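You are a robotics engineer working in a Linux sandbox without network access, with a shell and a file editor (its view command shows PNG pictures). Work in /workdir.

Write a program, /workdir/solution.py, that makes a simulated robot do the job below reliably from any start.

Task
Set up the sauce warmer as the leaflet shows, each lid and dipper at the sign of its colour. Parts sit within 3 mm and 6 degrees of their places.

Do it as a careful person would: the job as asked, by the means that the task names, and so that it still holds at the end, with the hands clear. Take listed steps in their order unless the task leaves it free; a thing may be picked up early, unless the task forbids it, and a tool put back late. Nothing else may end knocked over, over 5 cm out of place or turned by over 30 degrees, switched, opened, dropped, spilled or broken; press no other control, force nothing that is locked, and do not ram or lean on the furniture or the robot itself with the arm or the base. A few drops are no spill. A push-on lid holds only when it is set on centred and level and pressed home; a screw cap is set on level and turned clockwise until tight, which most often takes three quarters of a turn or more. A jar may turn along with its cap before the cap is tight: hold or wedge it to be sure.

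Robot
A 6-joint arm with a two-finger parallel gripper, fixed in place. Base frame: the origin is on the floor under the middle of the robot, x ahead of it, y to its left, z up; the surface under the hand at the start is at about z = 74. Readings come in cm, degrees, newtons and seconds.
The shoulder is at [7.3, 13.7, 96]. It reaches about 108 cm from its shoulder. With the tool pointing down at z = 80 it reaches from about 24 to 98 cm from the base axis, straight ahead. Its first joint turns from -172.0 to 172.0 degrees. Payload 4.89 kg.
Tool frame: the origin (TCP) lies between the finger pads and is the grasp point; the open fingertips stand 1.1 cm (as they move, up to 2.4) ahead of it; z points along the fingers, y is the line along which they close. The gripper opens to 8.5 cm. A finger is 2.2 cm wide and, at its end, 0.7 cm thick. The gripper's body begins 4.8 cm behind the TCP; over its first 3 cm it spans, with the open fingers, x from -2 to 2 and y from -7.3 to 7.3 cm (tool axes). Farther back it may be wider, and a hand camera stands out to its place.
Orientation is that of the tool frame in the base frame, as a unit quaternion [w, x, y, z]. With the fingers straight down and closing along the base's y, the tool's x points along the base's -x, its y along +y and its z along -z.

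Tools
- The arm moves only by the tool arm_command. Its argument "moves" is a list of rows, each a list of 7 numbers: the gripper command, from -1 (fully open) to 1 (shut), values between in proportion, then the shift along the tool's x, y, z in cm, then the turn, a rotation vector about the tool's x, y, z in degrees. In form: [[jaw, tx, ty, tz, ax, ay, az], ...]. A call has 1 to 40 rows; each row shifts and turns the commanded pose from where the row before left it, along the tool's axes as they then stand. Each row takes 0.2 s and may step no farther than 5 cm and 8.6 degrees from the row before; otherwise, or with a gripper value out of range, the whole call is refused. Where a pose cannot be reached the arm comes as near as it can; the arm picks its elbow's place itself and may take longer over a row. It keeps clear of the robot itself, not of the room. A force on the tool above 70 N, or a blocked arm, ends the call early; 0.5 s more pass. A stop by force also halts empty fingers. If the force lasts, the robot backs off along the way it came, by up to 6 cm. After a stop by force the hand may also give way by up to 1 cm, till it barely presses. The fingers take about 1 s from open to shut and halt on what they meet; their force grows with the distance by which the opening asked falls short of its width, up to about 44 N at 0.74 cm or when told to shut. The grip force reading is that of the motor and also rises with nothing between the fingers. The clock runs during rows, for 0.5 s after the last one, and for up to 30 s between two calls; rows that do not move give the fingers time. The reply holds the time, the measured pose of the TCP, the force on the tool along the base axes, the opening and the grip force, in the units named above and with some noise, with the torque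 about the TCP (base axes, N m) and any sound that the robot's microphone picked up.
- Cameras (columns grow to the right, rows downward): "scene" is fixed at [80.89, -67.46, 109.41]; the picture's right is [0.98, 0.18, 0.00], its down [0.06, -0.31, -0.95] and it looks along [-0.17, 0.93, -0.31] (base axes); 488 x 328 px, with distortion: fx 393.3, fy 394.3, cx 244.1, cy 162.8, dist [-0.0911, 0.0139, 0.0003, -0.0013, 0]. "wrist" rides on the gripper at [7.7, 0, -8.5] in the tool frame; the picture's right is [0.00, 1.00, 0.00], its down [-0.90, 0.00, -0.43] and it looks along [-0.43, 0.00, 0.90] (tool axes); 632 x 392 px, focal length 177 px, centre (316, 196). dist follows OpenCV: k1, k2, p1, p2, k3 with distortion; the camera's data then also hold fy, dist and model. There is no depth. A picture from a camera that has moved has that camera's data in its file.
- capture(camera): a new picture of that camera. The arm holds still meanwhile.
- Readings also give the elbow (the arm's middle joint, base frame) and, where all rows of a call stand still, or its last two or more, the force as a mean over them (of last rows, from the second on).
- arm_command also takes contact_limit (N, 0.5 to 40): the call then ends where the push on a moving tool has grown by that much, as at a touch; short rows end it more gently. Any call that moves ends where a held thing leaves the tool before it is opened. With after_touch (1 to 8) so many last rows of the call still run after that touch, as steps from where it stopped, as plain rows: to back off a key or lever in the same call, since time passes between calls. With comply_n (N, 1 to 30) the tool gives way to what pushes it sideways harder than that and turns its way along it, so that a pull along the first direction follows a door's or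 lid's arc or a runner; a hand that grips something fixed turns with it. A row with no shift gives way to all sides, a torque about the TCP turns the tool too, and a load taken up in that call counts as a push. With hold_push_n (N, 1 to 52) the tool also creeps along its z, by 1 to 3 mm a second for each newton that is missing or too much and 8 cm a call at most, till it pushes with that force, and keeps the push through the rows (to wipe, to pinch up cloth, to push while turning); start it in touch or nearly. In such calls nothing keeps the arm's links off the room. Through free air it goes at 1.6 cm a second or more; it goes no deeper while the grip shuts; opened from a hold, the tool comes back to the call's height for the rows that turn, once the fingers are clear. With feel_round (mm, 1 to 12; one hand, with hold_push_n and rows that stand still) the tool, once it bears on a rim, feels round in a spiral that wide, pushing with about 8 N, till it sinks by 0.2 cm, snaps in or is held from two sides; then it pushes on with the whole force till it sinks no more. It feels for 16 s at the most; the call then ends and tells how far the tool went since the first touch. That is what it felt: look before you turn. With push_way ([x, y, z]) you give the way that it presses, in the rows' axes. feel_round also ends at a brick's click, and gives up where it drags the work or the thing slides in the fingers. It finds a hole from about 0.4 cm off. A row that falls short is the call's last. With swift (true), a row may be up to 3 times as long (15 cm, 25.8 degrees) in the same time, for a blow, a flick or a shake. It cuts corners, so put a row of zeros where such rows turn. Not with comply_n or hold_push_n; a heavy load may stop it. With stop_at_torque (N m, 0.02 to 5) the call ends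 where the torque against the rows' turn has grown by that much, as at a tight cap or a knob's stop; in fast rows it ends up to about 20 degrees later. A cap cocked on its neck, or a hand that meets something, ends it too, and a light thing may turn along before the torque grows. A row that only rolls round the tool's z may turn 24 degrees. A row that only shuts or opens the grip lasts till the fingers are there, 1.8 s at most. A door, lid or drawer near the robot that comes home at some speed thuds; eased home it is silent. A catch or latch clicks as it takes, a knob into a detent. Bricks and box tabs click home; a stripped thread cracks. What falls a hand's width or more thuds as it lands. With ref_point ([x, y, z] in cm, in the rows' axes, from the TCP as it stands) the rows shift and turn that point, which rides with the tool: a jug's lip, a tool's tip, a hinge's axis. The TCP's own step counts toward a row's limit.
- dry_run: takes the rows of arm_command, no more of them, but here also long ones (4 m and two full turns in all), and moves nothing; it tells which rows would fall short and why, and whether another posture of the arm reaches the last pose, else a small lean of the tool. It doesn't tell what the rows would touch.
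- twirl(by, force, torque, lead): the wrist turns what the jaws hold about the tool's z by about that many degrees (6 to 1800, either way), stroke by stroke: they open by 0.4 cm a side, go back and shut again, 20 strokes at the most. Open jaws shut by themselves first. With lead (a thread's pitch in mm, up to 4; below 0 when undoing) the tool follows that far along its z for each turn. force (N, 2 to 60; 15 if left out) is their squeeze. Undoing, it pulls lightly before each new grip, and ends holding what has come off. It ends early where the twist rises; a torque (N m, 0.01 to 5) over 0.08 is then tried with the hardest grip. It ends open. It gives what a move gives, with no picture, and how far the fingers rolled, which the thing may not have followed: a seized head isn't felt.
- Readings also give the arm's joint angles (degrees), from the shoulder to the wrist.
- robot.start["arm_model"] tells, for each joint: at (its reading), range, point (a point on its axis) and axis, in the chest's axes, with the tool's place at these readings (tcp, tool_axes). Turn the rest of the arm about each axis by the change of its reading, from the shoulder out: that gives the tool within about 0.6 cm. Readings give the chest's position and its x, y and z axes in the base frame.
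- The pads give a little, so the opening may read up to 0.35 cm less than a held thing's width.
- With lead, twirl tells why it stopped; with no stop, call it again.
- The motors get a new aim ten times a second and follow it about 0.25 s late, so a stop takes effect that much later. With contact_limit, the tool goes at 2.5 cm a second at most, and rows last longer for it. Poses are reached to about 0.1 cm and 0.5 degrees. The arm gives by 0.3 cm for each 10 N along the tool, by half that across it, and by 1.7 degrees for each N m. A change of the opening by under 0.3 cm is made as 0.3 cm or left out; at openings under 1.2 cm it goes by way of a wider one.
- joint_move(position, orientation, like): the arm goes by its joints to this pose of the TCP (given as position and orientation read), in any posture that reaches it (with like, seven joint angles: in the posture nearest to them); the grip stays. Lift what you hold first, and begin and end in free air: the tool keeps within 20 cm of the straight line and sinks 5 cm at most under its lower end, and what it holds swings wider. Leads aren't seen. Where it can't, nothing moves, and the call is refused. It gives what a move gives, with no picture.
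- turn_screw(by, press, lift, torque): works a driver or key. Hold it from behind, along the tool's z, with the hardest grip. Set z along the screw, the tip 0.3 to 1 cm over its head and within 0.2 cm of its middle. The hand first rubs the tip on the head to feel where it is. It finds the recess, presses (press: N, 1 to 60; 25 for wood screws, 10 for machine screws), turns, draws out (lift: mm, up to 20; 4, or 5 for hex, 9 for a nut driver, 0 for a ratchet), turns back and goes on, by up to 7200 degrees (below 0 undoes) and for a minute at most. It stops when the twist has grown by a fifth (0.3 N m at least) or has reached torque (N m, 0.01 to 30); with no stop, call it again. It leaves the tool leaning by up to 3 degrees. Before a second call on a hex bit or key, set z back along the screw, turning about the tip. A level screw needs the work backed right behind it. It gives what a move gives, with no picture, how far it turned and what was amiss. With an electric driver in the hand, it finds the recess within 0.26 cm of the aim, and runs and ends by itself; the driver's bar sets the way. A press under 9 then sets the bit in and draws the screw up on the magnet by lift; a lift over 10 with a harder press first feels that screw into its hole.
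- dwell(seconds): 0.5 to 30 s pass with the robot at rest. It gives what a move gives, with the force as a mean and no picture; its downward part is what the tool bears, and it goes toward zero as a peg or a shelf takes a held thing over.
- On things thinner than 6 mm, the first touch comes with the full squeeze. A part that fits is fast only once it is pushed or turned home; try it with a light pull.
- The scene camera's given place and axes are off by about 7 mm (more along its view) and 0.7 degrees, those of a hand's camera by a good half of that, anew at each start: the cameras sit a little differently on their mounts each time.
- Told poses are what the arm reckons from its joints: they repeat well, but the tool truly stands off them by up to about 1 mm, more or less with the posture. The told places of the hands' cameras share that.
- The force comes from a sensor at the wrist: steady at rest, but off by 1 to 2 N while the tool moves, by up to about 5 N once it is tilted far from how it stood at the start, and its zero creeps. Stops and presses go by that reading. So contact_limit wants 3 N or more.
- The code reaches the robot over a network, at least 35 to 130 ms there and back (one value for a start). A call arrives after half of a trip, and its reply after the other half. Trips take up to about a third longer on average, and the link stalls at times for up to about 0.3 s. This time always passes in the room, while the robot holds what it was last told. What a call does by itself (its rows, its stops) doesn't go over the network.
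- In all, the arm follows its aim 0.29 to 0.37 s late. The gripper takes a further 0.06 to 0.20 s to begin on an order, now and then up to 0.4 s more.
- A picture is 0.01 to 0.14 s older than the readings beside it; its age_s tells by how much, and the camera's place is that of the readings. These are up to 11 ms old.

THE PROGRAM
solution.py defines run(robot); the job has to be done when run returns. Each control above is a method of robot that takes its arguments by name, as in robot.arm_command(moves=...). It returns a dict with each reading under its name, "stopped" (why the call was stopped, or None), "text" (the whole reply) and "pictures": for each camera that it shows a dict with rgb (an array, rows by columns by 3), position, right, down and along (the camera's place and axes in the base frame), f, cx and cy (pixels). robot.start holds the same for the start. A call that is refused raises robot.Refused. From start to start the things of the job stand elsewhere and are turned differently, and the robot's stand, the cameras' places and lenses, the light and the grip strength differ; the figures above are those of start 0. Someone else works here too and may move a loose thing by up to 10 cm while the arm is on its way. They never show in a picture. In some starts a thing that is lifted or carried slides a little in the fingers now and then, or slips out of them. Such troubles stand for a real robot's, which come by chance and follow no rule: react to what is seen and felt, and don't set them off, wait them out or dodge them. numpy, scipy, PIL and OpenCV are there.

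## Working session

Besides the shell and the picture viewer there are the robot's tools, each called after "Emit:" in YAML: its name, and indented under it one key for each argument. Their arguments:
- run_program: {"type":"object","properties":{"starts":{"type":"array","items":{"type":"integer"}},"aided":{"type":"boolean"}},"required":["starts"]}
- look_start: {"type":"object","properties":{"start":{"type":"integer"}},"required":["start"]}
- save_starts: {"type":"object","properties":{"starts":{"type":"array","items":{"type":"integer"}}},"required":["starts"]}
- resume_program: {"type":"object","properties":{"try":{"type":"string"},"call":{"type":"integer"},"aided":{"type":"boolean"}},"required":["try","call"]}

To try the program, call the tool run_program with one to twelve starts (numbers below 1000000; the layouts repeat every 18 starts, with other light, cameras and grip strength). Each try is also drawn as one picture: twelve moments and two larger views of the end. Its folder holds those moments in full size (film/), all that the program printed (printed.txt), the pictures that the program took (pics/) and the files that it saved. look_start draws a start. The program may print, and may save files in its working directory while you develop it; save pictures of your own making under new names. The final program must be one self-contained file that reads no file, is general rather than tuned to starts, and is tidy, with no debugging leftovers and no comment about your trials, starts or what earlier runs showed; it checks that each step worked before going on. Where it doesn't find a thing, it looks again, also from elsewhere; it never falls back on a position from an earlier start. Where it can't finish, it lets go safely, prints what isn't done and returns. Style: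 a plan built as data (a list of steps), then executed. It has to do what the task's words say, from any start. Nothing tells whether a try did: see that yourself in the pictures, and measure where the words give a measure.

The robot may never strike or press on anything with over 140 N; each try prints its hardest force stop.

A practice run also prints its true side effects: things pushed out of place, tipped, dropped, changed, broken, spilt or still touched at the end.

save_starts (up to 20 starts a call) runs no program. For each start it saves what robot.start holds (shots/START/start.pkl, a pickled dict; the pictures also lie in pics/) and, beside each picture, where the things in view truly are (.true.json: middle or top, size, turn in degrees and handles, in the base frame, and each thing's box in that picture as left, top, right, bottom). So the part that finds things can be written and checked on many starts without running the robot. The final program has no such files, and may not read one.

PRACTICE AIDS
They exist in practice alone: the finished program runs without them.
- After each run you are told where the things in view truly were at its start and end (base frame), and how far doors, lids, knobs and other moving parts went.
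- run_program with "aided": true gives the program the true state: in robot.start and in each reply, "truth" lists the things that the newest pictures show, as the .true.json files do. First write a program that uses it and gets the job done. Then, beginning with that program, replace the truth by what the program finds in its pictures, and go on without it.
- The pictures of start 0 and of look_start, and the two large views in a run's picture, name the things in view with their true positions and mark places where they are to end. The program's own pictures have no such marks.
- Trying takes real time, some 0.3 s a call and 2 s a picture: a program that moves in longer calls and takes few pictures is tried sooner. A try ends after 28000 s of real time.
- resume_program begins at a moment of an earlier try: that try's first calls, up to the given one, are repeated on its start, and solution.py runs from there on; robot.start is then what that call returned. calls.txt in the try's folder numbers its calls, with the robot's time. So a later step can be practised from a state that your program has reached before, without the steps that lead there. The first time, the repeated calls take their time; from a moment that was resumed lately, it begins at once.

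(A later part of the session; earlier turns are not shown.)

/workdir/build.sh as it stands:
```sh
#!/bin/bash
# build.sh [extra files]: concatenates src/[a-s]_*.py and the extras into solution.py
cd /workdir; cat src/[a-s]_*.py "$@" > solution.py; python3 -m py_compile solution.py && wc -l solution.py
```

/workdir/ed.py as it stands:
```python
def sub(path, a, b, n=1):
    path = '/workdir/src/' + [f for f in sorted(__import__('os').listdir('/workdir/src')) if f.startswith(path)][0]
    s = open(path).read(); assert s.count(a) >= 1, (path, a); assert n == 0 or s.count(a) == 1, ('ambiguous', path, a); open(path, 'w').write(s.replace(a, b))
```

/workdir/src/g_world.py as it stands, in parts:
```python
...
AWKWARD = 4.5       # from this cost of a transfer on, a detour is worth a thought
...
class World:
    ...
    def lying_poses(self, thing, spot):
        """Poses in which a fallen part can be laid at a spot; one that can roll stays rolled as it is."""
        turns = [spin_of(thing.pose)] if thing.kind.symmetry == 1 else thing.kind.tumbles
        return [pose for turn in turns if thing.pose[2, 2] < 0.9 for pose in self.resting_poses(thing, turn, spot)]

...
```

```bash
cd /workdir; cat src/m_worker.py src/x_debug.py
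```

```text
# ---------------------------------------------------------------------------------- handling

SQUEEZE = 0.8       # the fingers are told to close this much farther than the part is wide
ATTEMPTS = 10
TOLERANCE = (0.3, 6.0)


class Worker:
    """Carries out the steps of a plan."""

    def __init__(self, robot, plan):
        self.arm, self.plan = Arm(robot), plan
        self.world = World(self.arm.links)
        self.scout = Scout(self.arm, self.world)
        self.seated = {}        # step's name: the thing that was put there

    def tool_for(self, pose, over=0.0):
        """The tool's pose that holds the load some way over a pose."""
        return raised(pose @ self.world.grasp.tool, over)

    def holds(self):
        """Whether something keeps the fingers from closing as far as they are told to."""
        return self.arm.opening > max(self.world.grasp.width - SQUEEZE, 0) + 0.15

    def pick(self, transfer):
        """Goes to a part, looks at it from near by, grips it and lifts it."""
        arm, world, thing, grasp = self.arm, self.world, transfer.thing, transfer.grasp
        thing.pose = transfer.source
        arm.set_opening(grasp.opening)
        travel(arm, world, way_in(thing.pose, grasp)[0])
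        self.scout.confirm(thing, arm.look())
        far, beside, tool = way_in(thing.pose, grasp)
        over = TOUCH * grasp.grounded
        if not arm.glide((raised(far, over), 0.5), (raised(beside, over), 0.4), (raised(tool, over), 0.3),
                         contact_limit=8):
            arm.glide((far, 1))
            raise Missing([thing], "the fingers met something")
        if grasp.grounded:
            arm.glide((raised(tool, -0.8), 0.1), contact_limit=3)
        arm.set_opening(grasp.width - SQUEEZE)
        world.things.remove(thing)
        world.load, world.grasp = thing, grasp
        thing.place = None
        if not self.holds() or arm.opening > grasp.width + 0.4:
            self.release()
            raise Missing([thing], "the fingers did not close on it as they should")
        arm.glide(*[(pose, 0.5) for pose in way_out(thing.kind.shape, thing.pose, grasp)])
        self.check_hold(trust=-1)

    def check_hold(self, trust=0.07):
        """Sees how the part now sits in the fingers; gives the view.

        Over a seat, the edges behind a part mislead, so what was seen before is trusted a little.
        """
        arm, world = self.arm, self.world
        if not self.holds():
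            raise Trouble("it slipped out of the fingers")
        view, pose = arm.look(), arm.pose @ world.carried[1]
        shape = world.grasp.profile or world.load.kind.shape
        if world.grasp.wedging:
            found = fitted(shape, pose, [view], world.bodies(), give=(0.5, 0.5, 0.5, 5, 5, 5),
                           reaches=(10, 8, 6, 4, 3, 2, 1.5, 1.2))
        else:
            found = fit_in_hand(shape, pose, view, arm.pose, world.bodies(), trust)
        if found.edges < 0.15:
            raise BadHold("it is not to be seen in the fingers")
        world.grasp = dataclasses.replace(world.grasp, tool=inverse(found.pose) @ arm.pose)
        view.carried = [(world.load.kind.shape, found.pose)]
        return view

    def release(self):
        """Opens the fingers and draws the hand back."""
        arm, world = self.arm, self.world
        world.load.pose = arm.pose @ inverse(world.grasp.tool)
        world.things.append(world.load)
        world.load = None
        arm.set_opening(world.grasp.opening)
        arm.glide((arm.pose @ shift(0, 0, -2), 0.4), (arm.pose @ shift(0, 0, -BACK_OFF), 1.5))

    def seat(self, step):
        """The step's place, shifted and turned as far as the parts that carry it force it off."""
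        base, pose = self.scout.base.pose, self.scout.base.pose @ step.place
        due, found = [], []
        for carrier in map(self.seated.get, step.onto):
            anchor = np.clip((inverse(carrier.place) @ step.place)[:3, 3], *carrier.kind.shape.bounds)
            due.append(moved(base @ carrier.place, anchor) * (1, 1, 0))
            found.append(moved(carrier.pose, anchor) * (1, 1, 0))
        if not due:
            return pose
        off = np.mean(found, 0) - np.mean(due, 0)
        return nudged(pose, unit(off) * max(norm(off) - self.scout.kinds[step.kind].play, 0),
                      swing(due[-1] - due[0], found[-1] - found[0]))

    def choose_goal(self, goals):
        best = self.world.best_goal(self.world.load, self.world.grasp, goals, self.arm.pose)
        if best is None:
            raise BadHold("as it is held, it cannot be put down there")
        return best[1]

    def aim(self, step, turned):
        """The part's goal, as a view shows both the part and its seat."""
        view = self.check_hold()
        self.scout.confirm(self.scout.base, view)
        for name in step.onto:
            self.scout.refit(self.seated[name], [view])
        return self.seat(step) @ turned

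    def line_up(self, step, turned):
        """Brings the part just over its seat; gives its goal."""
        kind = self.world.load.kind
        self.arm.glide((self.tool_for(self.aim(step, turned), kind.entry + HOVER / 2), 0.5))
        goal = self.aim(step, turned)
        foot = kind.shape.outline[kind.shape.outline[:, 2] < 0.01]
        self.arm.settle(self.tool_for(goal, kind.entry + HOVER / 2), moved(self.world.carried[1], foot))
        return goal

    def lower(self, goal):
        """Lowers the part until it touches, or as far as the fingers have room."""
        depth = (self.tool_for(goal, self.world.load.kind.drop or -0.4) - self.arm.pose)[2, 3]
        self.arm.glide((raised(self.arm.pose, depth), 0.12), contact_limit=4)

    def is_home(self, goal):
        """Whether the part in the hand is down in its seat, by the arm's own reckoning."""
        kind = self.world.load.kind
        x, y, z = (self.arm.pose @ self.world.carried[1] - goal)[:3, 3]
        return np.hypot(x, y) < 0.4 and -0.5 < z - kind.drop < min(0.55 * kind.entry, 0.45)

    def insert(self, step):
        """Carries the part to the step's place, lowers it into its seat and lets it go."""
        arm, thing, kind = self.arm, self.world.load, self.world.load.kind
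        goal = self.choose_goal(kind.equivalents(self.seat(step)))
        turned = inverse(self.seat(step)) @ goal
        travel(arm, self.world, self.tool_for(goal, kind.entry + 2 * HOVER))
        for attempt in range(4):
            goal = self.line_up(step, turned)
            self.lower(goal)
            if attempt and not self.is_home(goal):
                arm.follow([arm.pose] * 3, hold_push_n=8, feel_round=3, push_way=(-Z @ arm.pose[:3, :3]).tolist())
                self.check_hold()
            elif not (arm.stopped or kind.drop):
                self.check_hold()
            if self.is_home(goal):
                self.release()
                thing.pose, thing.place, self.seated[step.name] = goal, step.place @ turned, thing
                return
            arm.glide((raised(arm.pose, (self.tool_for(goal, kind.entry + HOVER) - arm.pose)[2, 3]), 0.3))
        raise BadHold("it does not go into its seat")

    def set_down(self, goal):
        """Carries the part to a free spot, lowers it until it touches and leaves it there."""
        arm, thing = self.arm, self.world.load
        travel(arm, self.world, self.tool_for(goal, 2 * HOVER))
        with contextlib.suppress(BadHold):
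            self.check_hold()
        arm.glide((self.tool_for(goal, HOVER), 0.5), (self.tool_for(goal, -HOVER), 0.12), contact_limit=4)
        self.release()
        if not self.scout.refit(thing, [arm.look()], (0.3, 0.3, 0.2, 5, 5, 5)):
            raise Missing([thing], "it did not stay as it was put down")

    def put_aside(self):
        """Leaves the part in the hand at a free spot, upright if it can be."""
        world, thing = self.world, self.world.load
        for turn, spot in itertools.product([0 * X, *thing.kind.tumbles], world.free_spots(thing)):
            best = world.best_goal(thing, world.grasp, world.resting_poses(thing, turn, spot), self.arm.pose)
            if best:
                return self.set_down(best[1])
        raise Trouble("there is no spot to put it down")

    def is_in_place(self, thing):
        off, middle = inverse(self.scout.base.pose @ thing.place) @ thing.pose, thing.kind.shape.middle
        turn = norm(spin_of(off)) if thing.kind.symmetry else angle_between(off[:3, 2], Z)
        return norm(moved(off, middle) - middle) < TOLERANCE[0] and turn < TOLERANCE[1]

    def check_seat(self, thing, views):
        """A part counts as seated only while views show it within the tolerance of its place."""
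        thing.lost = not self.scout.refit(thing, views, (0.1, 0.1, 0.05, 1, 1, 3))
        if not self.is_in_place(thing):
            thing.place = None

    def is_done(self, step):
        thing = self.seated.get(step.name)
        return thing is not None and thing.place is not None and not thing.lost

    def fetch(self, step, tried):
        """Picks up a part for the step or, if no grasp would bring it there well, moves it to where one will."""
        world, kind, near = self.world, self.scout.kinds[step.kind], self.arm.pose
        things = [self.seated[step.name]] if step.name in self.seated else [
            thing for thing in world.things if thing.kind is kind and thing not in self.seated.values()]
        goals = kind.equivalents(self.seat(step))
        transfer = world.next_move(things, goals, near, tried)
        if transfer is None:
            raise Missing(things, "no grasp is clear")
        tried.append(transfer.grasp)
        self.pick(transfer)
        if not any(transfer.goal is goal for goal in goals):
            self.set_down(transfer.goal)

    def attempt(self, step, tried):
        if self.world.load:
            self.check_hold()
        else:
            self.fetch(step, tried)
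        if self.world.load:
            self.insert(step)
            view = self.arm.look()
            self.scout.refit(self.scout.base, [view])
            self.check_seat(self.seated[step.name], [view])

    def inspect(self):
        """Looks at the warmer from all round, and checks every part that is not under another."""
        scout, spot = self.scout, moved(inverse(self.world.board), self.scout.base.middle)
        views = [view for turn in (0, -60, -120, 180, 120, 60) for view in scout.look_at(spot, 27, turn, 25)]
        scout.refit(scout.base, views)
        done = list(filter(self.is_done, self.plan))
        for step in done:
            if not any(step.name in other.onto + other.over for other in done):
                self.check_seat(self.seated[step.name], views)

    def recover(self, trouble):
        """Gets rid of a bad hold, and finds again what is no longer where it was."""
        world, load = self.world, self.world.load
        for thing in getattr(trouble, "things", []):
            thing.lost = True
        if load and not self.holds():
            self.release()
            load.lost = True
            self.scout.find_again(load)
            self.inspect()
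        elif load and isinstance(trouble, BadHold) and load.kind.steady and not world.grasp.wedging:
            self.put_aside()
        for thing in world.things * 2:
            if thing.lost:
                self.scout.find_again(thing)
                if thing.place is not None and not self.is_in_place(thing):
                    thing.place = None

    def undone(self):
        return list(itertools.filterfalse(self.is_done, self.plan))

    def build(self):
        """Does the steps in their order, going back to any whose part has left its place."""
        attempts, tried = collections.Counter(), collections.defaultdict(list)
        step, trouble = self.plan[0], None
        while self.undone() and attempts[step] < ATTEMPTS:
            try:
                self.recover(trouble)
                trouble = None
                if self.undone():
                    step = step if self.world.load else self.undone()[0]
                    self.attempt(step, tried[step])
                if not self.undone():
                    self.inspect()
            except Trouble as error:
                print(f"{step.name}: {error}")
                trouble = error
            attempts[step] += 1

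    def withdraw(self):
        """Leaves what is still in the hand on the board, and takes the hand up and clear."""
        with contextlib.suppress(Trouble):
            if self.world.load and self.holds():
                self.put_aside()
        if not self.world.load or not self.holds():
            self.arm.set_opening(FULL_OPENING)
        rise = max(self.world.board[2, 3] + 30 - self.arm.pose[2, 3], 0)
        self.arm.glide((self.world.above(self.arm.pose, self.arm.pose[2, 3] + rise), 3))




# ---- development only
import pickle, time, os, sys, traceback
np.set_printoptions(precision=2, suppress=True, linewidth=200)
_L = open('log.txt', 'w', buffering=1); _S = dict(n=0, W=None, step='', fits=[], calls=0, done=[], troubles=0)
_RES = open('/workdir/resume.txt').read().strip() if os.path.exists('/workdir/resume.txt') else None
_MAXT = int(open('/workdir/maxtrouble.txt').read()) if os.path.exists('/workdir/maxtrouble.txt') else 999
def LOG(*a): print(f"[{_S['calls']}]", *a, file=_L)
_KEYS = 'clock,position,orientation,ft_force,mean force,wrist_torque,gripper_width,grip_force,joint angles,elbow,joints allow a turn about the tool\'s z of,chest position,chest axes'.split(',')
class _Robot:
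    def __init__(s, r, start): s.r = r; s.start = start; s.Refused = r.Refused
    def __getattr__(s, n):
        def f(**k):
            rep = getattr(s.r, n)(**k); _S['calls'] += 1
            if isinstance(rep, dict) and rep.get('truth'): _S['truth'] = rep['truth']
            if n == 'arm_command':
                _S['rep'] = rep; extra = [l for l in rep['text'].strip().split('\n') if l.split(':')[0] not in _KEYS and not l.startswith('stopped')]
                if extra or rep['stopped'] and 'as much as was asked' not in rep['stopped']: LOG('   CMD', {a: b for a, b in k.items() if a != 'moves'}, rep['stopped'], '|', extra)
            if n == 'dry_run' and 'fall short' in rep['text']: LOG('   DRY', rep['text'][:100])
            return rep
        return f
_look = Arm.look
def look(s):
    v = _look(s); v.n = _S['calls']; v.opening = s.opening; v.tool = s.pose; return v
Arm.look = look
def rel(a, b, shape):
    d = inverse(a) @ b; return f"{moved(d, shape.middle) - shape.middle} {spin_of(d).round(1)}"
def keep(tag, thing, views, before, pose=None):
    W = _S['W']; _S['fits'].append(dict(tag=tag, step=_S['step'], kind=thing.kind.name, before=before, pose=(thing.pose if pose is None else pose).copy(), views=[(v.n, v.opening, v.tool) for v in views], mount=W.arm.mount.pose, board=W.world.board, place=thing.place,
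        carried=[(W.world.load.kind.name, p) for _, p in views[0].carried if W.world.load and thing is not W.world.load],
        others=[(t.kind.name, t.pose.copy()) for t in W.world.things if t is not thing], stands=[(t.kind.name, p) for t, (_, p) in W.world.stands.items()]))
def wrap(cls, name):
    def deco(g):
        f = getattr(cls, name); setattr(cls, name, lambda s, *a, **k: g(f, s, *a, **k))
    return deco
def mm(m): return f'e{m.edges:.2f} c{m.colours:.1f} s{m.shown:.1f}'
@wrap(Scout, 'refit')
def _(f, s, thing, views, *a, **k):
    b = thing.pose.copy(); r = f(s, thing, views, *a, **k); m = match(thing.kind.shape, thing.pose, views, s.world.bodies(thing))
    keep('refit', thing, views, b)
    if not r or gap(b, thing.pose)[0] > .1 or m.support < .45: LOG('  refit', thing.kind.name, r, mm(m), rel(b, thing.pose, thing.kind.shape))
    return r
@wrap(Scout, 'has_left')
def _(f, s, thing, views):
    r = f(s, thing, views)
    if r: LOG('  LEFT', thing.kind.name, mm(match(thing.kind.shape, thing.pose, views, s.world.bodies(thing)))); keep('left', thing, views, thing.pose)
    return r
@wrap(Worker, 'check_hold')
def _(f, s, **k):
    b = s.arm.pose @ s.world.carried[1]; v = f(s, **k); t = s.world.load; c, v.carried = v.carried, []; p = c[0][1]; m = match(s.world.grasp.profile or t.kind.shape, p, [v], s.world.bodies()); keep('hold', t, [v], b, p); v.carried = c
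    R = s.arm.pose[:3, :3]; g = gap(p, b); t.pose = p
    LOG('  hold' if g[0] < (.25 if k or s.world.grasp.wedging else .001) and g[1] < 3 else '  SLID', f'w{s.arm.opening:.2f}', mm(m), (p - b)[:3, 3] @ R, (spin_of(p @ inverse(b)) @ R).round(1), truly(t)); return v
@wrap(Worker, 'pick')
def _(f, s, T):
    g = T.grasp; a, b = T.source @ g.tool, T.goal @ g.tool
    LOG(f"{_S['step']}: pick at {moved(inverse(s.world.board), T.thing.middle).round(1)} tilt {angle_between(T.source[:3,2],Z):.0f} cost {T.cost:.1f} w{g.width} lean {angle_between(a[:3,2],-Z):.0f}/{angle_between(b[:3,2],-Z):.0f} clr {s.world.pick_clearance(T.thing,g,T.source):.1f}/{s.world.place_clearance(T.thing,g,T.goal):.1f} hid {s.world.hidden(T.thing, raised(T.goal, T.thing.kind.entry + .5), g):.1f}")
    return f(s, T)
@wrap(Worker, 'is_home')
def _(f, s, goal):
    r = f(s, goal); LOG('  home', r, (s.arm.pose @ s.world.carried[1] - goal)[:3, 3] @ s.scout.base.pose[:3, :3], 'stopped' if s.arm.stopped else 'no stop'); return r
def truly(t):
    T = [u for u in _S.get('truth', []) if all(w in u['name'] for w in t.kind.name.split())]
    if not T: return ''
    u = min(T, key=lambda u: norm(u['centre'] - t.middle)); R = _S['W'].scout.base.pose[:3, :3]; B = [b for b in _S['truth'] if 'base' in b['name']]
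    if B: _S['tb'] = shift(*B[0]['centre'][:2], B[0]['foot_top_z'][0]) @ spin(B[0]['yaw'] * Z)
    return f"| true {(u['centre'] - t.middle) @ R} tilt {u['tilt']}" + (f" inbase {(u['centre'] - _S['tb'][:3, 3]) @ spin(heading(_S['W'].scout.base.pose) * Z)[:3, :3]}" if 'tb' in _S and t.place is not None else '')
@wrap(Worker, 'check_seat')
def _(f, s, t, views):
    p = t.place; f(s, t, views); q, t.place = t.place, p
    LOG('  SITS', t.kind.name, q is not None and not t.lost, rel(s.scout.base.pose @ p, t.pose, t.kind.shape), truly(t)); t.place = q
@wrap(Scout, 'examine')
def _(f, s, t, pose, views):
    n = len(views); f(s, t, pose, views); keep('exam', t, views[n:] or views, pose); LOG('  examine', t.kind.name, not t.lost, mm(match(t.kind.shape, t.pose, views[n:] or views, s.world.bodies(t))), rel(pose, t.pose, t.kind.shape), truly(t))
def dump(s):
    w = s.world; T = w.things + ([w.load] if w.load else [])
    pickle.dump(dict(things=[(t.kind.name, t.pose, t.place, t.lost) for t in T], stands={T.index(t): p for t, (_, p) in w.stands.items()}, board=w.board, mount=s.arm.mount.pose, jaw=s.arm.jaw,
        seated={n: T.index(t) for n, t in s.seated.items()}, calls=_S['calls'], start={k: v for k, v in s.arm.robot.start.items() if k != 'pictures'}, rep={k: v for k, v in _S['rep'].items() if k != 'pictures'},
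        v2=1, load=w.load and (w.grasp.tool, w.grasp.width, w.grasp.cost, w.grasp.sidle, w.grasp.wedging, w.grasp.grounded, w.grasp.rearing, w.grasp.profile is not None)), open(f"state{_S['calls']}.pkl", 'wb'))
def restore(s, D):
    w = s.world; T = [Thing(s.scout.kinds[n], p, pl, h and 'v2' in D) for n, p, pl, h in D['things']]; w.things = list(T); s.scout.base = [t for t in T if t.kind.name == 'base'][0]
    w.stands = {T[i]: (T[i].kind.stand, p) for i, p in D['stands'].items()}; w.board = D['board']; w.furniture = [table_shape()]; s.arm.mount.pose = D['mount']; s.arm.jaw = D['jaw']; s.arm.note(D['rep'])
    s.seated = {n: T[i] for n, i in D['seated'].items()}; _S['calls'] = D['calls']; _S['rep'] = D['rep']
    if D['load']: w.load = w.things.pop(); w.grasp = Grasp(*D['load'][:7], panel_shape(False) if D['load'][7] else None)
@wrap(Worker, 'attempt')
def _(f, s, step, tried):
    dump(s); _S['step'] = step.name; return f(s, step, tried)
@wrap(Worker, 'recover')
def _(f, s, tr):
    if tr: LOG(' TROUBLE', tr, moved(inverse(s.world.board), s.arm.pose[:3, 3]).round(1)); _S['troubles'] += 1
    if _S['troubles'] > _MAXT: raise KeyboardInterrupt
    return f(s, tr)
@wrap(Worker, '__init__')
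def _(f, s, *a):
    _S['W'] = s; return f(s, *a)
@wrap(Scout, 'find_again')
def _(f, s, t, *a):
    b = t.middle; r = f(s, t, *a); LOG('  found again', t.kind.name, moved(inverse(s.world.board), b).round(1), '->', moved(inverse(s.world.board), t.middle).round(1), f'tilt {angle_between(t.pose[:3,2],Z):.0f}'); return r
@wrap(Scout, 'find_all')
def _(f, s, w):
    if _RES: return restore(_S['W'], pickle.load(open('/workdir/' + _RES, 'rb')))
    r = f(s, w); LOG('board', s.world.board[:3, 3], round(heading(s.world.board), 1), 'mount', s.arm.mount.pose[:3, 3], spin_of(s.arm.mount.pose), 'base', s.base.pose[:3, 3], spin_of(spin(-heading(s.base.pose) * Z) @ s.base.pose)); return r
_search = search
def search(sweep, kind, rests, count, *a, **k):
    t = time.process_time(); r = _search(sweep, kind, rests, count, *a, **k)
    if len(r) < count or min(x.support for x in r) < .45 or _S['step']: LOG('  search', kind.name, len(rests), [mm(x) for x in r], f'{time.process_time()-t:.0f}s')
    return r
_run = run
def run(robot):
    t = time.time()
    try: _run(_Robot(robot, pickle.load(open('/workdir/' + _RES, 'rb'))['start'] if _RES else robot.start))
    except KeyboardInterrupt: LOG('too many troubles')
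    except Exception: LOG(traceback.format_exc()); raise
    finally:
        pickle.dump(_S['fits'], open('fits.pkl', 'wb')); LOG('END', f'{time.time()-t:.0f}s real, cpu {time.process_time():.0f}s, clock', _S['rep'].get('clock'))
```

```bash
cd /workdir; cat > /tmp/e1.py <<'EOF'
from ed import sub
sub('g_', '''        for thing, spot in stops:
            for rest in self.lying_poses(thing, spot):
''', '''        for rank, (thing, spot) in enumerate(stops):
            for rest in self.lying_poses(thing, spot) if limit > 2 * AWKWARD or not rank else []:
''')
EOF
PYTHONPATH=. python3 /tmp/e1.py; cat ed.py; echo 12 > maxtrouble.txt; ./build.sh src/x_debug.py; cat lg.sh
```

```text
def sub(path, a, b, n=1):
    path = '/workdir/src/' + [f for f in sorted(__import__('os').listdir('/workdir/src')) if f.startswith(path)][0]
    s = open(path).read(); assert s.count(a) >= 1, (path, a); assert n == 0 or s.count(a) == 1, ('ambiguous', path, a); open(path, 'w').write(s.replace(a, b))
2036 solution.py
#!/bin/bash
# lg.sh RUNPREFIX [from] [to]: compact log
f=$(ls -d /workdir/runs/$1* | head -1)/log.txt
awk -v a=${2:-0} -v b=${3:-99999} '{n=substr($1,2)+0; if ($1!~/^\[/ || (n>=a && n<=b)) print}' $f | sed -e 's/  */ /g' -e 's/-0\. /0 /g' -e 's/\b0\. /0 /g' -e 's/\[ /[/g' -e 's/ \]/]/g' -e 's/\b0\.\([0-9]\)/.\1/g' -e "s/, 'push_way[^}]*//" -e 's/; the commanded pose[^|]*//' | cut -c1-${W:-170}
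```

Emit:
run_program:
  starts: [19,28,34,32]
  aided: true

```text
start 19: the program ran to its end; ended at 1150 s after 529 calls; force stops 0; side effects: none; picture: runs/033_start19/film.png
truly, at the start (base frame, cm): warmer base middle [45.5, -23.5, 77.0], turned -90.0 degrees; warming candle middle [32.9, -21.4, 76.1], turned 179.0 degrees; sauce pot middle [27.0, 17.4, 77.6], turned 14.0 degrees; yellow knob lid middle [39.9, -65.7, 76.6], turned 138.0 degrees; yellow dipper middle [64.1, -53.0, 75.9], turned -90.0 degrees; yellow dhal sign middle [26.5, -52.5, 77.2], turned -90.0 degrees; warming candle middle [20.5, -7.5, 75.7], turned -27.0 degrees; sauce pot middle [38.4, 19.7, 77.6], turned -81.0 degrees; green knob lid middle [52.8, -65.7, 76.6], turned 45.0 degrees; green dipper middle [38.7, -49.5, 82.0], turned -6.0 degrees; green chutney sign middle [32.0, -52.5, 77.2], turned -90.0 degrees; warming candle middle [22.7, -35.2, 76.1], turned -114.0 degrees; sauce pot middle [54.9, 22.3, 77.2], turned 48.0 degrees; red knob lid middle [26.3, -68.8, 76.3], turned -72.0 degrees; red dipper middle [45.4, -52.5, 82.0], turned -90.0 degrees; red sambal sign middle [26.5, -43.5, 77.2], turned -90.0 degrees
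truly, at the end (base frame, cm): warmer base middle [45.5, -23.5, 77.0], turned -90.0 degrees; warming candle middle [44.6, -14.5, 77.9], turned -132.0 degrees; sauce pot middle [44.5, -32.4, 83.0], turned -44.0 degrees; yellow knob lid middle [44.5, -14.5, 86.6], turned -163.0 degrees; yellow dipper middle [52.0, -14.4, 83.8], turned -91.0 degrees; yellow dhal sign middle [37.7, -14.5, 79.0], turned 90.0 degrees; warming candle middle [44.6, -32.5, 77.9], turned -42.0 degrees; sauce pot middle [44.5, -14.5, 83.0], turned -123.0 degrees; green knob lid middle [44.6, -23.4, 86.6], turned 59.0 degrees; green dipper middle [52.1, -23.4, 83.8], turned -90.0 degrees; green chutney sign middle [37.7, -23.5, 79.0], turned -90.0 degrees; warming candle middle [44.4, -23.5, 77.9], turned -85.0 degrees; sauce pot middle [44.5, -23.4, 83.0], turned -16.0 degrees; red knob lid middle [44.5, -32.4, 86.6], turned -42.0 degrees; red dipper middle [52.1, -32.4, 83.8], turned -90.0 degrees; red sambal sign middle [37.7, -32.4, 79.0], turned 90.0 degrees
right pot: the fingers did not close on it as they should
yellow dipper: not where it was: yellow dipper
the warmer is set up

start 28: the program ran to its end; ended at 955 s after 451 calls; force stops 0; side effects: none; picture: runs/033_start28/film.png
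truly, at the start (base frame, cm): warmer base middle [45.5, -23.5, 77.0], turned -90.0 degrees; warming candle middle [31.7, -23.4, 76.1], turned -169.0 degrees; sauce pot middle [26.4, 17.0, 77.6], turned 127.0 degrees; yellow knob lid middle [42.3, -64.2, 76.6], turned 163.0 degrees; yellow dipper middle [55.9, -48.6, 82.0], turned 25.0 degrees; yellow dhal sign middle [26.5, -52.5, 77.2], turned -90.0 degrees; warming candle middle [20.9, -7.3, 75.8], turned 125.0 degrees; sauce pot middle [39.5, 17.0, 77.6], turned 51.0 degrees; green knob lid middle [56.7, -58.8, 76.5], turned -164.0 degrees; green dipper middle [36.3, -50.0, 82.0], turned 51.0 degrees; green chutney sign middle [32.0, -52.5, 77.2], turned -90.0 degrees; warming candle middle [30.9, -13.3, 76.1], turned -96.0 degrees; sauce pot middle [52.8, 19.1, 77.6], turned 100.0 degrees; red knob lid middle [22.3, -63.3, 76.6], turned 150.0 degrees; red dipper middle [45.4, -52.5, 82.0], turned -90.0 degrees; red sambal sign middle [26.5, -43.5, 77.2], turned -90.0 degrees
truly, at the end (base frame, cm): warmer base middle [45.5, -23.5, 77.0], turned -90.0 degrees; warming candle middle [44.5, -14.5, 77.9], turned -139.0 degrees; sauce pot middle [44.7, -32.3, 83.0], turned 63.0 degrees; yellow knob lid middle [44.5, -14.5, 86.6], turned -153.0 degrees; yellow dipper middle [52.0, -14.6, 83.8], turned -91.0 degrees; yellow dhal sign middle [37.7, -14.4, 79.0], turned -90.0 degrees; warming candle middle [44.5, -32.5, 77.9], turned 128.0 degrees; sauce pot middle [44.5, -23.5, 83.0], turned 3.0 degrees; green knob lid middle [44.5, -23.5, 86.6], turned -149.0 degrees; green dipper middle [52.0, -23.6, 83.8], turned -90.0 degrees; green chutney sign middle [37.7, -23.4, 79.0], turned -90.0 degrees; warming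 candle middle [44.4, -23.5, 77.9], turned -81.0 degrees; sauce pot middle [44.5, -14.5, 83.0], turned 64.0 degrees; red knob lid middle [44.7, -32.3, 86.6], turned 179.0 degrees; red dipper middle [52.1, -32.4, 83.8], turned -90.0 degrees; red sambal sign middle [37.7, -32.5, 79.0], turned 90.0 degrees
right pot: the fingers did not close on it as they should
the warmer is set up

start 34: the program ran to its end; ended at 484 s after 283 calls; force stops 0; side effects: none; picture: runs/033_start34/film.png
truly, at the start (base frame, cm): warmer base middle [38.5, 45.5, 77.0], turned 0.0 degrees; warming candle middle [42.2, 31.1, 76.1], turned 174.0 degrees; sauce pot middle [-5.3, 22.2, 77.6], turned -47.0 degrees; yellow knob lid middle [83.1, 38.7, 76.5], turned -134.0 degrees; yellow dipper middle [69.0, 55.0, 82.0], turned 76.0 degrees; yellow dhal sign middle [67.5, 26.5, 77.2], turned 0.0 degrees; warming candle middle [23.2, 28.4, 76.1], turned -18.0 degrees; sauce pot middle [-0.3, 39.0, 77.6], turned 0.0 degrees; green knob lid middle [79.5, 52.4, 76.6], turned 69.0 degrees; green dipper middle [67.5, 38.1, 82.0], turned 0.0 degrees; green chutney sign middle [67.5, 32.0, 77.2], turned 0.0 degrees; warming candle middle [41.7, 20.5, 75.7], turned -137.0 degrees; sauce pot middle [1.1, 50.9, 77.6], turned -86.0 degrees; red knob lid middle [82.1, 22.1, 76.6], turned 159.0 degrees; red dipper middle [63.6, 45.9, 82.0], turned -140.0 degrees; red sambal sign middle [58.5, 26.5, 77.2], turned 0.0 degrees
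truly, at the end (base frame, cm): warmer base middle [38.5, 45.5, 77.0], turned 0.0 degrees; warming candle middle [29.6, 44.5, 77.9], turned -170.0 degrees; sauce pot middle [-5.3, 22.2, 77.6], turned -47.0 degrees; yellow knob lid middle [83.1, 38.7, 76.5], turned -134.0 degrees; yellow dipper middle [69.0, 55.0, 82.0], turned 76.0 degrees; yellow dhal sign middle [67.5, 26.5, 77.2], turned 0.0 degrees; warming candle middle [38.5, 44.5, 77.9], turned -17.0 degrees; sauce pot middle [38.4, 44.5, 83.0], turned -34.0 degrees; green knob lid middle [79.5, 52.4, 76.6], turned 69.0 degrees; green dipper middle [67.5, 38.1, 82.0], turned 0.0 degrees; green chutney sign middle [67.5, 32.0, 77.2], turned 0.0 degrees; warming candle middle [47.4, 44.5, 77.9], turned -105.0 degrees; sauce pot middle [29.6, 44.5, 83.0], turned -99.0 degrees; red knob lid middle [82.1, 22.1, 76.6], turned 159.0 degrees; red dipper middle [63.6, 45.9, 82.0], turned -140.0 degrees; red sambal sign middle [58.5, 26.5, 77.2], turned 0.0 degrees
right pot: there is no clear route
right pot: there is no clear route
right pot: there is no clear route
right pot: there is no clear route
right pot: there is no clear route
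right pot: there is no clear route
right pot: there is no clear route
right pot: there is no clear route
right pot: there is no clear route
right pot: there is no clear route
not done: right pot, yellow lid, green lid, red lid, yellow dipper, green dipper, red dipper, yellow sign, green sign, red sign

start 32: the program ran to its end; ended at 245 s after 132 calls; force stops 0; side effects: none; picture: runs/033_start32/film.png
truly, at the start (base frame, cm): warmer base middle [70.5, 23.0, 77.0], turned 139.0 degrees; warming candle middle [56.2, 16.2, 76.1], turned -132.0 degrees; sauce pot middle [32.3, 34.9, 77.6], turned -46.0 degrees; yellow knob lid middle [94.4, -13.2, 76.6], turned -46.0 degrees; yellow dipper middle [99.3, 4.8, 82.0], turned -149.0 degrees; yellow dhal sign middle [78.5, -14.8, 77.2], turned -46.0 degrees; warming candle middle [55.2, 1.3, 75.7], turned 67.0 degrees; sauce pot middle [39.0, 42.9, 77.6], turned 147.0 degrees; green knob lid middle [108.5, -4.9, 76.6], turned -105.0 degrees; green dipper middle [87.0, -6.7, 82.0], turned -46.0 degrees; green chutney sign middle [82.5, -11.0, 77.2], turned -46.0 degrees; warming candle middle [69.7, -0.1, 76.1], turned 114.0 degrees; sauce pot middle [48.6, 52.3, 77.6], turned -38.0 degrees; red knob lid middle [86.0, -21.1, 76.6], turned -46.0 degrees; red dipper middle [92.2, -1.7, 82.0], turned -46.0 degrees; red sambal sign middle [72.3, -8.3, 77.2], turned -46.0 degrees
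truly, at the end (base frame, cm): warmer base middle [70.5, 23.0, 77.0], turned 139.0 degrees; warming candle middle [71.2, 23.7, 77.9], turned -126.0 degrees; sauce pot middle [32.3, 34.9, 77.6], turned -46.0 degrees; yellow knob lid middle [94.4, -13.2, 76.6], turned -46.0 degrees; yellow dipper middle [99.3, 4.8, 82.0], turned -149.0 degrees; yellow dhal sign middle [78.5, -14.8, 77.2], turned -46.0 degrees; warming candle middle [64.3, 29.5, 77.9], turned 100.0 degrees; sauce pot middle [39.0, 42.9, 77.6], turned 147.0 degrees; green knob lid middle [108.5, -4.9, 76.6], turned -105.0 degrees; green dipper middle [87.0, -6.7, 82.0], turned -46.0 degrees; green chutney sign middle [82.5, -11.0, 77.2], turned -46.0 degrees; warming candle middle [77.9, 17.9, 77.9], turned 134.0 degrees; sauce pot middle [48.6, 52.3, 77.6], turned -38.0 degrees; red knob lid middle [86.0, -21.1, 76.6], turned -46.0 degrees; red dipper middle [92.2, -1.7, 82.0], turned -46.0 degrees; red sambal sign middle [72.3, -8.3, 77.2], turned -46.0 degrees
left panel: it is not to be seen in the fingers
left panel: it is not to be seen in the fingers
left panel: it is not to be seen in the fingers
left panel: it is not to be seen in the fingers
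left panel: it is not to be seen in the fingers
left panel: it is not to be seen in the fingers
left panel: it is not to be seen in the fingers
left panel: it is not to be seen in the fingers
left panel: it is not to be seen in the fingers
left panel: it is not to be seen in the fingers
not done: left panel, right panel, top plate, left pot, middle pot, right pot, yellow lid, green lid, red lid, yellow dipper, green dipper, red dipper, yellow sign, green sign, red sign
```

```bash
cd /workdir; for s in 19 28; do echo == $s; ./lg.sh 033_start$s | grep -v " hold \| home True\|SITS .* True" | cut -c1-160; done
```

```text
== 19
[51] search green dipper 2 ['e0.44 c1.0 s3.2'] 3s
[51] search yellow dipper 2 [] 2s
[51] board [39.02 -23.41 75.15] -90.0 mount [.2 .19 .02] [-.2 -.33 .22] base [45.54 -23.41 75.25] [-.24 .01 0]
[51] left candle: pick at [-2. -6.1 1.2] tilt 0 cost 1.3 w4.38 lean 0/0 clr 1.6/.9 hid .0
[64] SLID w4.32 e0.65 c1.0 s0.6 [-.03 .05 -.06] [-.4 -.1 0] | true [.09 .03 -.31] tilt 1
[68] home False [.08 .01 .52] stopped
[76] middle candle: pick at [11.7 -16.3 1.2] tilt 0 cost 1.5 w4.38 lean 0/0 clr 1.5/.9 hid .0
[93] right candle: pick at [-16. -18.5 .8] tilt 17 cost 4.5 w4.38 lean 31/48 clr 1.1/.8 hid .0
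[104] SLID w4.39 e0.63 c1.0 s0.5 [.09 0 .02] [0 .7 0] | true [.05 -.12 -.34] tilt 2
[108] refit candle True e0.44 c1.0 s0.8 [.01 .02 -.14] [1.8 -2.1 -.3]
[108] right candle: pick at [-3. -10.1 1.2] tilt 3 cost 1.2 w4.38 lean 3/0 clr 1.4/.9 hid .0
[112] refit candle True e0.41 c1.0 s0.8 [-.05 .03 0] [0 -.1 0]
[127] left panel: pick at [20.8 10.8 4.8] tilt 0 cost .2 w0.5 lean 0/0 clr 2.0/3.0 hid .0
[141] home False [.03 -.12 1.96] stopped
[143] SLID w0.47 e0.40 c1.0 s0.6 [-.06 0 -.21] [0 -.9 0] 
[153] right panel: pick at [20.8 -2. 4.7] tilt 0 cost 1.1 w0.5 lean 0/0 clr 1.9/3.0 hid .0
[161] SLID w0.47 e0.28 c1.0 s0.4 [.89 0 .14] [0 5.6 0] 
[164] SLID w0.47 e0.27 c1.0 s0.4 [-.86 0 -.25] [0 -5.6 0] 
[172] top plate: pick at [-25.5 0 1.8] tilt 0 cost 3.0 w1.45 lean 43/43 clr .7/3.0 hid .3
[181] SLID w1.40 e0.77 c1.0 s0.2 [-.04 -.03 .35] [-1.2 0 -.4] 
[184] refit panel True e0.43 c1.0 s0.3 [-.08 .04 .01] [0 -.2 .1]
[184] refit panel True e0.00 c1.0 s0.0 [0 0 0.] [0 0 0.]
[186] refit panel True e0.00 c1.0 s0.0 [0 0 0.] [0 0 0.]
[194] left pot: pick at [-43.2 -.6 2.7] tilt 0 cost .0 w8.3 lean 0/0 clr 1.4/2.0 hid .0
[202] SLID w8.39 e0.67 c1.0 s0.4 [-.26 .02 -.02] [.5 -1.3 0] | true [.19 -.01 -.23] tilt 0
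[205] SLID w8.39 e0.67 c1.0 s0.5 [.01 .07 .08] [-.8 -.1 0] | true [.19 -.05 -.14] tilt 1
[208] home False [.12 -.06 4.27] stopped
[216] refit pot True e0.61 c1.0 s0.5 [-.14 -.01 0] [.1 -.2 0]
[216] middle pot: pick at [-45.7 15.9 2.3] tilt 15 cost .3 w8.3 lean 15/1 clr 3.0/2.3 hid .0
[220] refit pot True e0.70 c1.0 s0.5 [.12 .03 .03] [-.3 -.3 .2]
[227] SLID w8.35 e0.64 c1.0 s0.5 [-.08 .06 .08] [-.4 -.9 0] | true [.15 -.02 -.19] tilt 1
[233] right pot: pick at [-40.9 -12. 2.6] tilt 0 cost .6 w8.3 lean 0/1 clr 3.0/2.0 hid .0
[237] refit pot True e0.81 c1.0 s0.5 [.09 .04 .01] [-.1 -.2 0]
[238] CMD {'contact_limit': 8} None | ["out of reach, approached as far as the arm can: row 18 (row 18: the arm would meet the robot's body; short by .4 cm and 
[241] TROUBLE the fingers did not close on it as they should [-37.9 -11.7 12.]
[253] search pot 7 ['e0.78 c1.0 s2.0', 'e0.39 c1.0 s0.7'] 5s
[262] examine pot True e0.79 c1.0 s1.5 [.03 -.05 .03] [0 0 0.] | true [.07 .02 -.21] tilt 0
[262] found again pot [-37.9 -11.6 3.1] -> [-40.9 -12. 2.6] tilt 0
[262] right pot: pick at [-40.9 -12. 2.6] tilt 0 cost .5 w8.3 lean 0/1 clr 3.0/2.4 hid .0
[273] SLID w8.28 e0.63 c1.0 s0.5 [-.04 .04 .07] [.1 -1.1 0] | true [.21 -.13 -.14] tilt 2
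[275] SLID w8.28 e0.66 c1.0 s0.5 [-.05 .05 .01] [-.5 .1 0] | true [.2 -.07 -.12] tilt 3
[279] refit pot True e0.66 c1.0 s0.5 [-.02 .12 -.03] [.4 0 0]
[279] yellow lid: pick at [42.2 .9 1.6] tilt 0 cost .6 w2.2 lean 0/1 clr 1.4/.9 hid .3
[290] SLID w2.20 e0.67 c0.7 s0.4 [-.06 -.02 .02] [.3 .3 0] | true [.06 0 -.19] tilt 2
[290] refit pot True e0.55 c1.0 s0.1 [.04 .16 0] [-.2 .1 0]
[296] green lid: pick at [42.2 13.8 1.6] tilt 0 cost .6 w2.2 lean 0/0 clr 1.4/.9 hid .3
[309] SLID w2.16 e0.70 c1.0 s0.4 [.05 -.04 -.03] [.7 -.2 0] | true [.11 -.01 -.17] tilt 1
[317] red lid: pick at [45.4 -12.7 1.3] tilt 12 cost .8 w2.2 lean 12/0 clr 1.3/.9 hid .3
[328] refit pot True e0.50 c1.0 s0.1 [.07 -.09 0] [.1 .1 0]
[335] yellow dipper: pick at [29.4 25.1 1.] tilt 88 cost 5.6 w3.6 lean 26/62 clr .9/.6 hid .0
[347] SLID w3.60 e0.75 c1.0 s0.3 [.1 .01 -.05] [-.1 -3.3 .1] | true [.06 .07 -.05] tilt 1
[351] refit yellow dipper True e0.74 c1.0 s0.5 [.06 .43 -.07] [-3.6 -.2 .6]
[351] yellow dipper: pick at [-39.4 11.9 6.9] tilt 4 cost .3 w1.2 lean 4/0 clr 3.0/3.0 hid .0
[355] refit yellow dipper False e0.27 c1.0 s0.4 [0 0 0.] [0 0 -0.]
[355] TROUBLE not where it was: yellow dipper [-41.5 11.6 19.]
[367] search yellow dipper 20 ['e0.51 c1.0 s1.7'] 10s
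[367] search yellow dipper 66 ['e0.50 c1.0 s1.7'] 136s
[376] search yellow dipper 20 ['e0.59 c1.0 s1.3'] 1s
[376] search yellow dipper 66 ['e0.59 c1.0 s1.3'] 88s
[376] examine yellow dipper True e0.59 c1.0 s1.3 [-.18 .02 .14] [0 0 -9.3] | true [.06 .05 -.01] tilt 0
[376] found again yellow dipper [-39.4 11.9 6.9] -> [-39.3 11.9 6.8] tilt 0
[376] yellow dipper: pick at [-39.3 11.9 6.8] tilt 0 cost .2 w1.6 lean 0/0 clr 3.0/3.0 hid .1
[384] SLID w1.58 e0.61 c1.0 s0.4 [-.32 -.05 .21] [.2 .5 .6] | true [.38 .06 .23] tilt 0
[387] SLID w1.58 e0.61 c1.0 s0.3 [.11 -.02 .02] [.5 .2 -1.4] | true [-.03 -.37 .27] tilt 1
[387] refit base True e0.55 c1.0 s0.2 [-.09 0 0] [-.3 .3 .1]
[394] home False [.02 -.06 .57] stopped
[403] refit yellow dipper True e0.57 c1.0 s0.3 [.05 -.02 -.01] [.8 -.5 .3]
[403] green dipper: pick at [26.1 -.1 7.2] tilt 0 cost .3 w1.2 lean 0/0 clr 3.0/3.0 hid .0
[414] SLID w1.19 e0.54 c1.0 s0.3 [.09 -.08 -.09] [.6 -.5 -.3] | true [.05 .02 -.47] tilt 1
[420] refit green dipper True e0.53 c1.0 s0.3 [.01 -.03 0] [.1 -.9 .5]
[420] red dipper: pick at [29.1 6.4 6.9] tilt 0 cost .1 w1.2 lean 0/0 clr 3.0/3.0 hid .0
[424] refit red dipper True e0.62 c1.0 s0.4 [.07 0 0] [.1 -.3 -.1]
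[437] refit red dipper True e0.60 c1.0 s0.4 [.03 -.1 0] [-.3 -.7 1.2]
[437] yellow sign: pick at [29. -12.5 2.3] tilt 0 cost 2.9 w5.2 lean 12/12 clr 1.3/.7 hid .0
[448] SLID w5.18 e0.75 c1.0 s0.5 [.08 .02 .01] [-.2 1.6 0] | true [-.01 -.15 -.19] tilt 1
[450] SLID w5.18 e0.73 c1.0 s0.5 [.06 .02 .12] [-.1 1.6 -.1] | true [.02 -.19 -.09] tilt 1
[455] green sign: pick at [29.1 -7. 2.2] tilt 0 cost 2.5 w5.2 lean 12/12 clr 1.3/.7 hid .0
[468] SLID w5.18 e0.69 c1.0 s0.4 [.23 .06 -.21] [-.5 1.9 -.4] | true [.09 .08 -.34] tilt 2
[471] home False [-.03 .04 1.33] stopped
[475] SLID w5.18 e0.69 c1.0 s0.4 [.06 .01 .02] [-.1 1.7 0] | true [.1 .16 -.37] tilt 1
[477] home False [-.05 -.05 1.27] stopped
[478] CMD {'hold_push_n': 8, 'feel_round': 3} stopped in row 3: it sank and bears again, or is held from two sides| ['the tool went since the first touch: [-.19
[482] red sign: pick at [20.1 -12.5 2.3] tilt 0 cost 3.0 w5.2 lean 12/12 clr 1.3/.8 hid .0
[486] refit red sign True e0.77 c1.0 s0.4 [.09 .08 0] [-.1 0 -.2]
[493] SLID w5.18 e0.78 c1.0 s0.4 [.12 .05 .01] [-.3 1.8 -.4] | true [.03 -.16 -.15] tilt 1
[495] SLID w5.18 e0.79 c1.0 s0.5 [.5 .03 .29] [-.4 14.2 -.3] | true [.03 -.29 .3] tilt 2
[497] home False [-.05 -.02 .55] stopped
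[499] SLID w5.18 e0.67 c1.0 s0.5 [-.75 .01 -.04] [.1 -14.8 .1] | true [-.02 -.41 -.1] tilt 16
[501] SLID w5.18 e0.80 c1.0 s0.5 [.17 -.01 -.01] [.1 2.3 .3] | true [.01 -.38 .1] tilt 1
[503] home False [-.04 -.03 .86] stopped
[504] CMD {'hold_push_n': 8, 'feel_round': 3} stopped in row 3: it sank and bears again, or is held from two sides| ['the tool went since the first touch: [.18,
[527] refit yellow lid True e0.58 c1.0 s3.0 [.12 -.06 -.1] [.4 1. 0]
[527] refit green lid True e0.59 c1.0 s3.3 [.18 .08 -.11] [-.6 .5 0]
[527] refit red lid True e0.59 c1.0 s2.9 [.09 .16 -.07] [-.8 -.1 0]
[527] refit green dipper True e0.64 c1.0 s2.1 [-.05 -.03 -.03] [-.2 .7 2.9]
[527] refit red dipper True e0.53 c1.0 s2.1 [.02 .03 .02] [0 1.5 3.3]
[529] END 1657s real, cpu 451s, clock 1149.5
== 28
[51] board [38.98 -23.52 75.07] -90.0 mount [.06 0 .21] [.29 -.31 -.27] base [45.48 -23.47 75.17] [-.12 -.04 0]
[51] left candle: pick at [-.1 -7.3 1.2] tilt 0 cost 1.2 w4.38 lean 0/0 clr 1.5/.9 hid .0
[69] middle candle: pick at [-10.2 -8.1 1.2] tilt 0 cost 1.6 w4.38 lean 0/0 clr 1.7/.9 hid .0
[82] SLID w4.39 e0.71 c1.0 s0.6 [.05 .04 .01] [-.1 .4 0] | true [.09 -.05 -.18] tilt 1
[90] right candle: pick at [-16.2 -18.1 .9] tilt 21 cost 4.5 w4.38 lean 28/48 clr 1.1/.8 hid .0
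[105] refit candle True e0.52 c1.0 s0.8 [-.06 -.02 -.09] [.5 1.2 0]
[105] right candle: pick at [-2.9 -10. 1.3] tilt 1 cost 1.2 w4.38 lean 1/0 clr 1.6/.9 hid .0
[122] left panel: pick at [20.7 10.8 4.6] tilt 0 cost .2 w0.5 lean 0/0 clr 1.9/3.0 hid .0
[140] right panel: pick at [20.8 -2. 4.7] tilt 0 cost 1.1 w0.5 lean 0/0 clr 2.1/3.0 hid .0
[158] top plate: pick at [-25.5 0 1.9] tilt 0 cost 3.0 w1.45 lean 43/43 clr .7/3.0 hid .3
[167] SLID w1.39 e0.90 c1.0 s0.2 [-.08 .01 .48] [-.2 -.3 0] 
[170] refit panel True e0.00 c1.0 s0.0 [0 0 0.] [0 0 -0.]
[172] refit panel True e0.00 c1.0 s0.0 [0 0 0.] [0 0 -0.]
[176] refit plate True e0.84 c1.0 s0.3 [-.06 -.04 -.09] [-.2 0 .1]
[176] left pot: pick at [-42.6 13.8 2.7] tilt 0 cost .0 w8.3 lean 0/0 clr 3.0/2.0 hid .0
[193] refit pot True e0.72 c1.0 s0.5 [-.02 .1 .02] [.6 -1. -.1]
[193] middle pot: pick at [-40.5 .5 2.7] tilt 0 cost .0 w8.3 lean 0/1 clr 3.0/2.4 hid .0
[206] SLID w8.35 e0.76 c1.0 s0.5 [.03 .08 .01] [-1. -.1 0] | true [.13 .04 -.12] tilt 2
[211] refit pot True e0.72 c1.0 s0.5 [-.16 .01 -.02] [.5 -.3 -.1]
[211] right pot: pick at [-40.5 -12.6 2.7] tilt 0 cost .7 w8.3 lean 0/1 clr 3.0/1.9 hid .0
[216] CMD {'contact_limit': 8} None | ["out of reach, approached as far as the arm can: row 16 (row 16: the arm would meet the robot's body; short by .4 cm and 
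[219] TROUBLE the fingers did not close on it as they should [-37.7 -11.7 12.4]
[231] search pot 7 ['e0.78 c1.0 s2.0', 'e0.45 c1.0 s0.8'] 5s
[237] examine pot True e0.76 c1.0 s1.0 [-.02 -.03 -.01] [0 -.1 0] | true [0 .05 -.15] tilt 0
[237] found again pot [-37.7 -11.6 3.6] -> [-40.5 -12.6 2.7] tilt 0
[237] right pot: pick at [-40.5 -12.6 2.7] tilt 0 cost .7 w8.3 lean 0/1 clr 3.0/2.5 hid .0
[255] yellow lid: pick at [40.7 3.3 1.6] tilt 0 cost .7 w2.2 lean 0/1 clr 1.4/.8 hid .3
[266] SLID w2.21 e0.76 c0.7 s0.4 [-.06 .04 -.01] [0 -.1 0] | true [.04 .04 -.08] tilt 1
[274] green lid: pick at [35.3 17.6 1.4] tilt 18 cost 1.0 w2.2 lean 18/0 clr 1.4/.9 hid .3
[285] SLID w2.15 e0.77 c0.9 s0.4 [-.08 -.05 .02] [.8 -.2 0] | true [.09 -.02 -.02] tilt 1
[293] refit green lid True e0.63 c1.0 s0.5 [-.12 .05 -.04] [.5 -.1 0]
[293] red lid: pick at [39.8 -16.7 1.5] tilt 0 cost .6 w2.2 lean 0/0 clr 1.3/.9 hid .3
[311] yellow dipper: pick at [25.2 16.8 6.9] tilt 0 cost .4 w1.2 lean 0/0 clr 3.0/3.0 hid .0
[327] SLID w1.19 e0.68 c1.0 s0.3 [.1 -.05 .08] [0 .8 -.3] | true [-.05 .09 .14] tilt 0
[330] refit yellow dipper True e0.63 c1.0 s0.4 [-.01 -.02 -.01] [.5 -1.1 1.1]
[330] green dipper: pick at [26.6 -2.8 7.] tilt 0 cost .4 w1.2 lean 0/1 clr 3.0/3.0 hid .0
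[341] SLID w1.19 e0.69 c1.0 s0.3 [-.01 .08 .01] [-.1 -.1 .3] | true [.14 0 -.01] tilt 1
[341] refit base True e0.79 c1.0 s0.1 [-.11 .02 0] [.2 -.4 -.1]
[351] refit green dipper True e0.65 c1.0 s0.4 [.09 -.06 0] [.3 -1.2 1.]
[351] red dipper: pick at [29.1 6.4 7.] tilt 0 cost .2 w1.2 lean 0/0 clr 3.0/3.0 hid .0
[369] yellow sign: pick at [28.9 -12.5 2.3] tilt 0 cost 3.2 w5.2 lean 12/12 clr 1.3/.6 hid .0
[377] SLID w5.21 e0.76 c1.0 s0.5 [-.35 -.03 .31] [.5 -.9 -.1] | true [-.01 -.29 .04] tilt 0
[382] SLID w5.21 e0.79 c1.0 s0.5 [.14 -.04 -.04] [.4 2.7 .4] | true [-.08 -.24 .03] tilt 1
[385] home False [-.02 -.04 1.02] stopped
[387] SLID w5.21 e0.77 c1.0 s0.5 [.15 .01 .08] [-.3 1.2 .2] | true [-.01 -.22 .11] tilt 2
[390] home False [.03 .06 .69] stopped
[391] CMD {'hold_push_n': 8, 'feel_round': 3} stopped in row 3: it sank and bears again, or is held from two sides| ['the tool went since the first touch: [.14,
[392] SLID w5.21 e0.80 c1.0 s0.3 [0 .02 -.06] [-.2 1.9 .1] | true [-.07 -.22 .09] tilt 1
[395] refit yellow sign True e0.76 c1.0 s0.4 [-.05 -.11 -.02] [.5 -.3 -.3]
[395] green sign: pick at [29. -7. 2.3] tilt 0 cost 2.5 w5.2 lean 12/12 clr 1.3/.7 hid .0
[408] SLID w5.21 e0.74 c1.0 s0.4 [.07 .05 -.03] [-.6 1.8 .1] | true [.01 -.01 -.17] tilt 2
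[413] red sign: pick at [20. -12.5 2.3] tilt 0 cost 2.8 w5.2 lean 12/12 clr 1.3/.8 hid .0
[424] SLID w5.21 e0.80 c1.0 s0.4 [.08 -.02 .1] [.2 .7 -.1] | true [-.07 -.07 -.02] tilt 1
[449] refit green lid True e0.69 c1.0 s3.3 [.08 .03 -.09] [-.8 .5 .1]
[449] refit red lid True e0.66 c1.0 s3.0 [.02 .07 -.11] [-.7 .3 0]
[449] refit yellow dipper True e0.61 c1.0 s2.4 [.14 -.03 -.02] [-.1 .1 -2.4]
[449] refit green dipper True e0.71 c1.0 s2.1 [.07 -.05 -.01] [-.4 1.2 1.2]
[449] refit red dipper True e0.60 c1.0 s2.1 [.05 -.09 .01] [-.4 .6 3.4]
[451] END 1343s real, cpu 279s, clock 954.7
```

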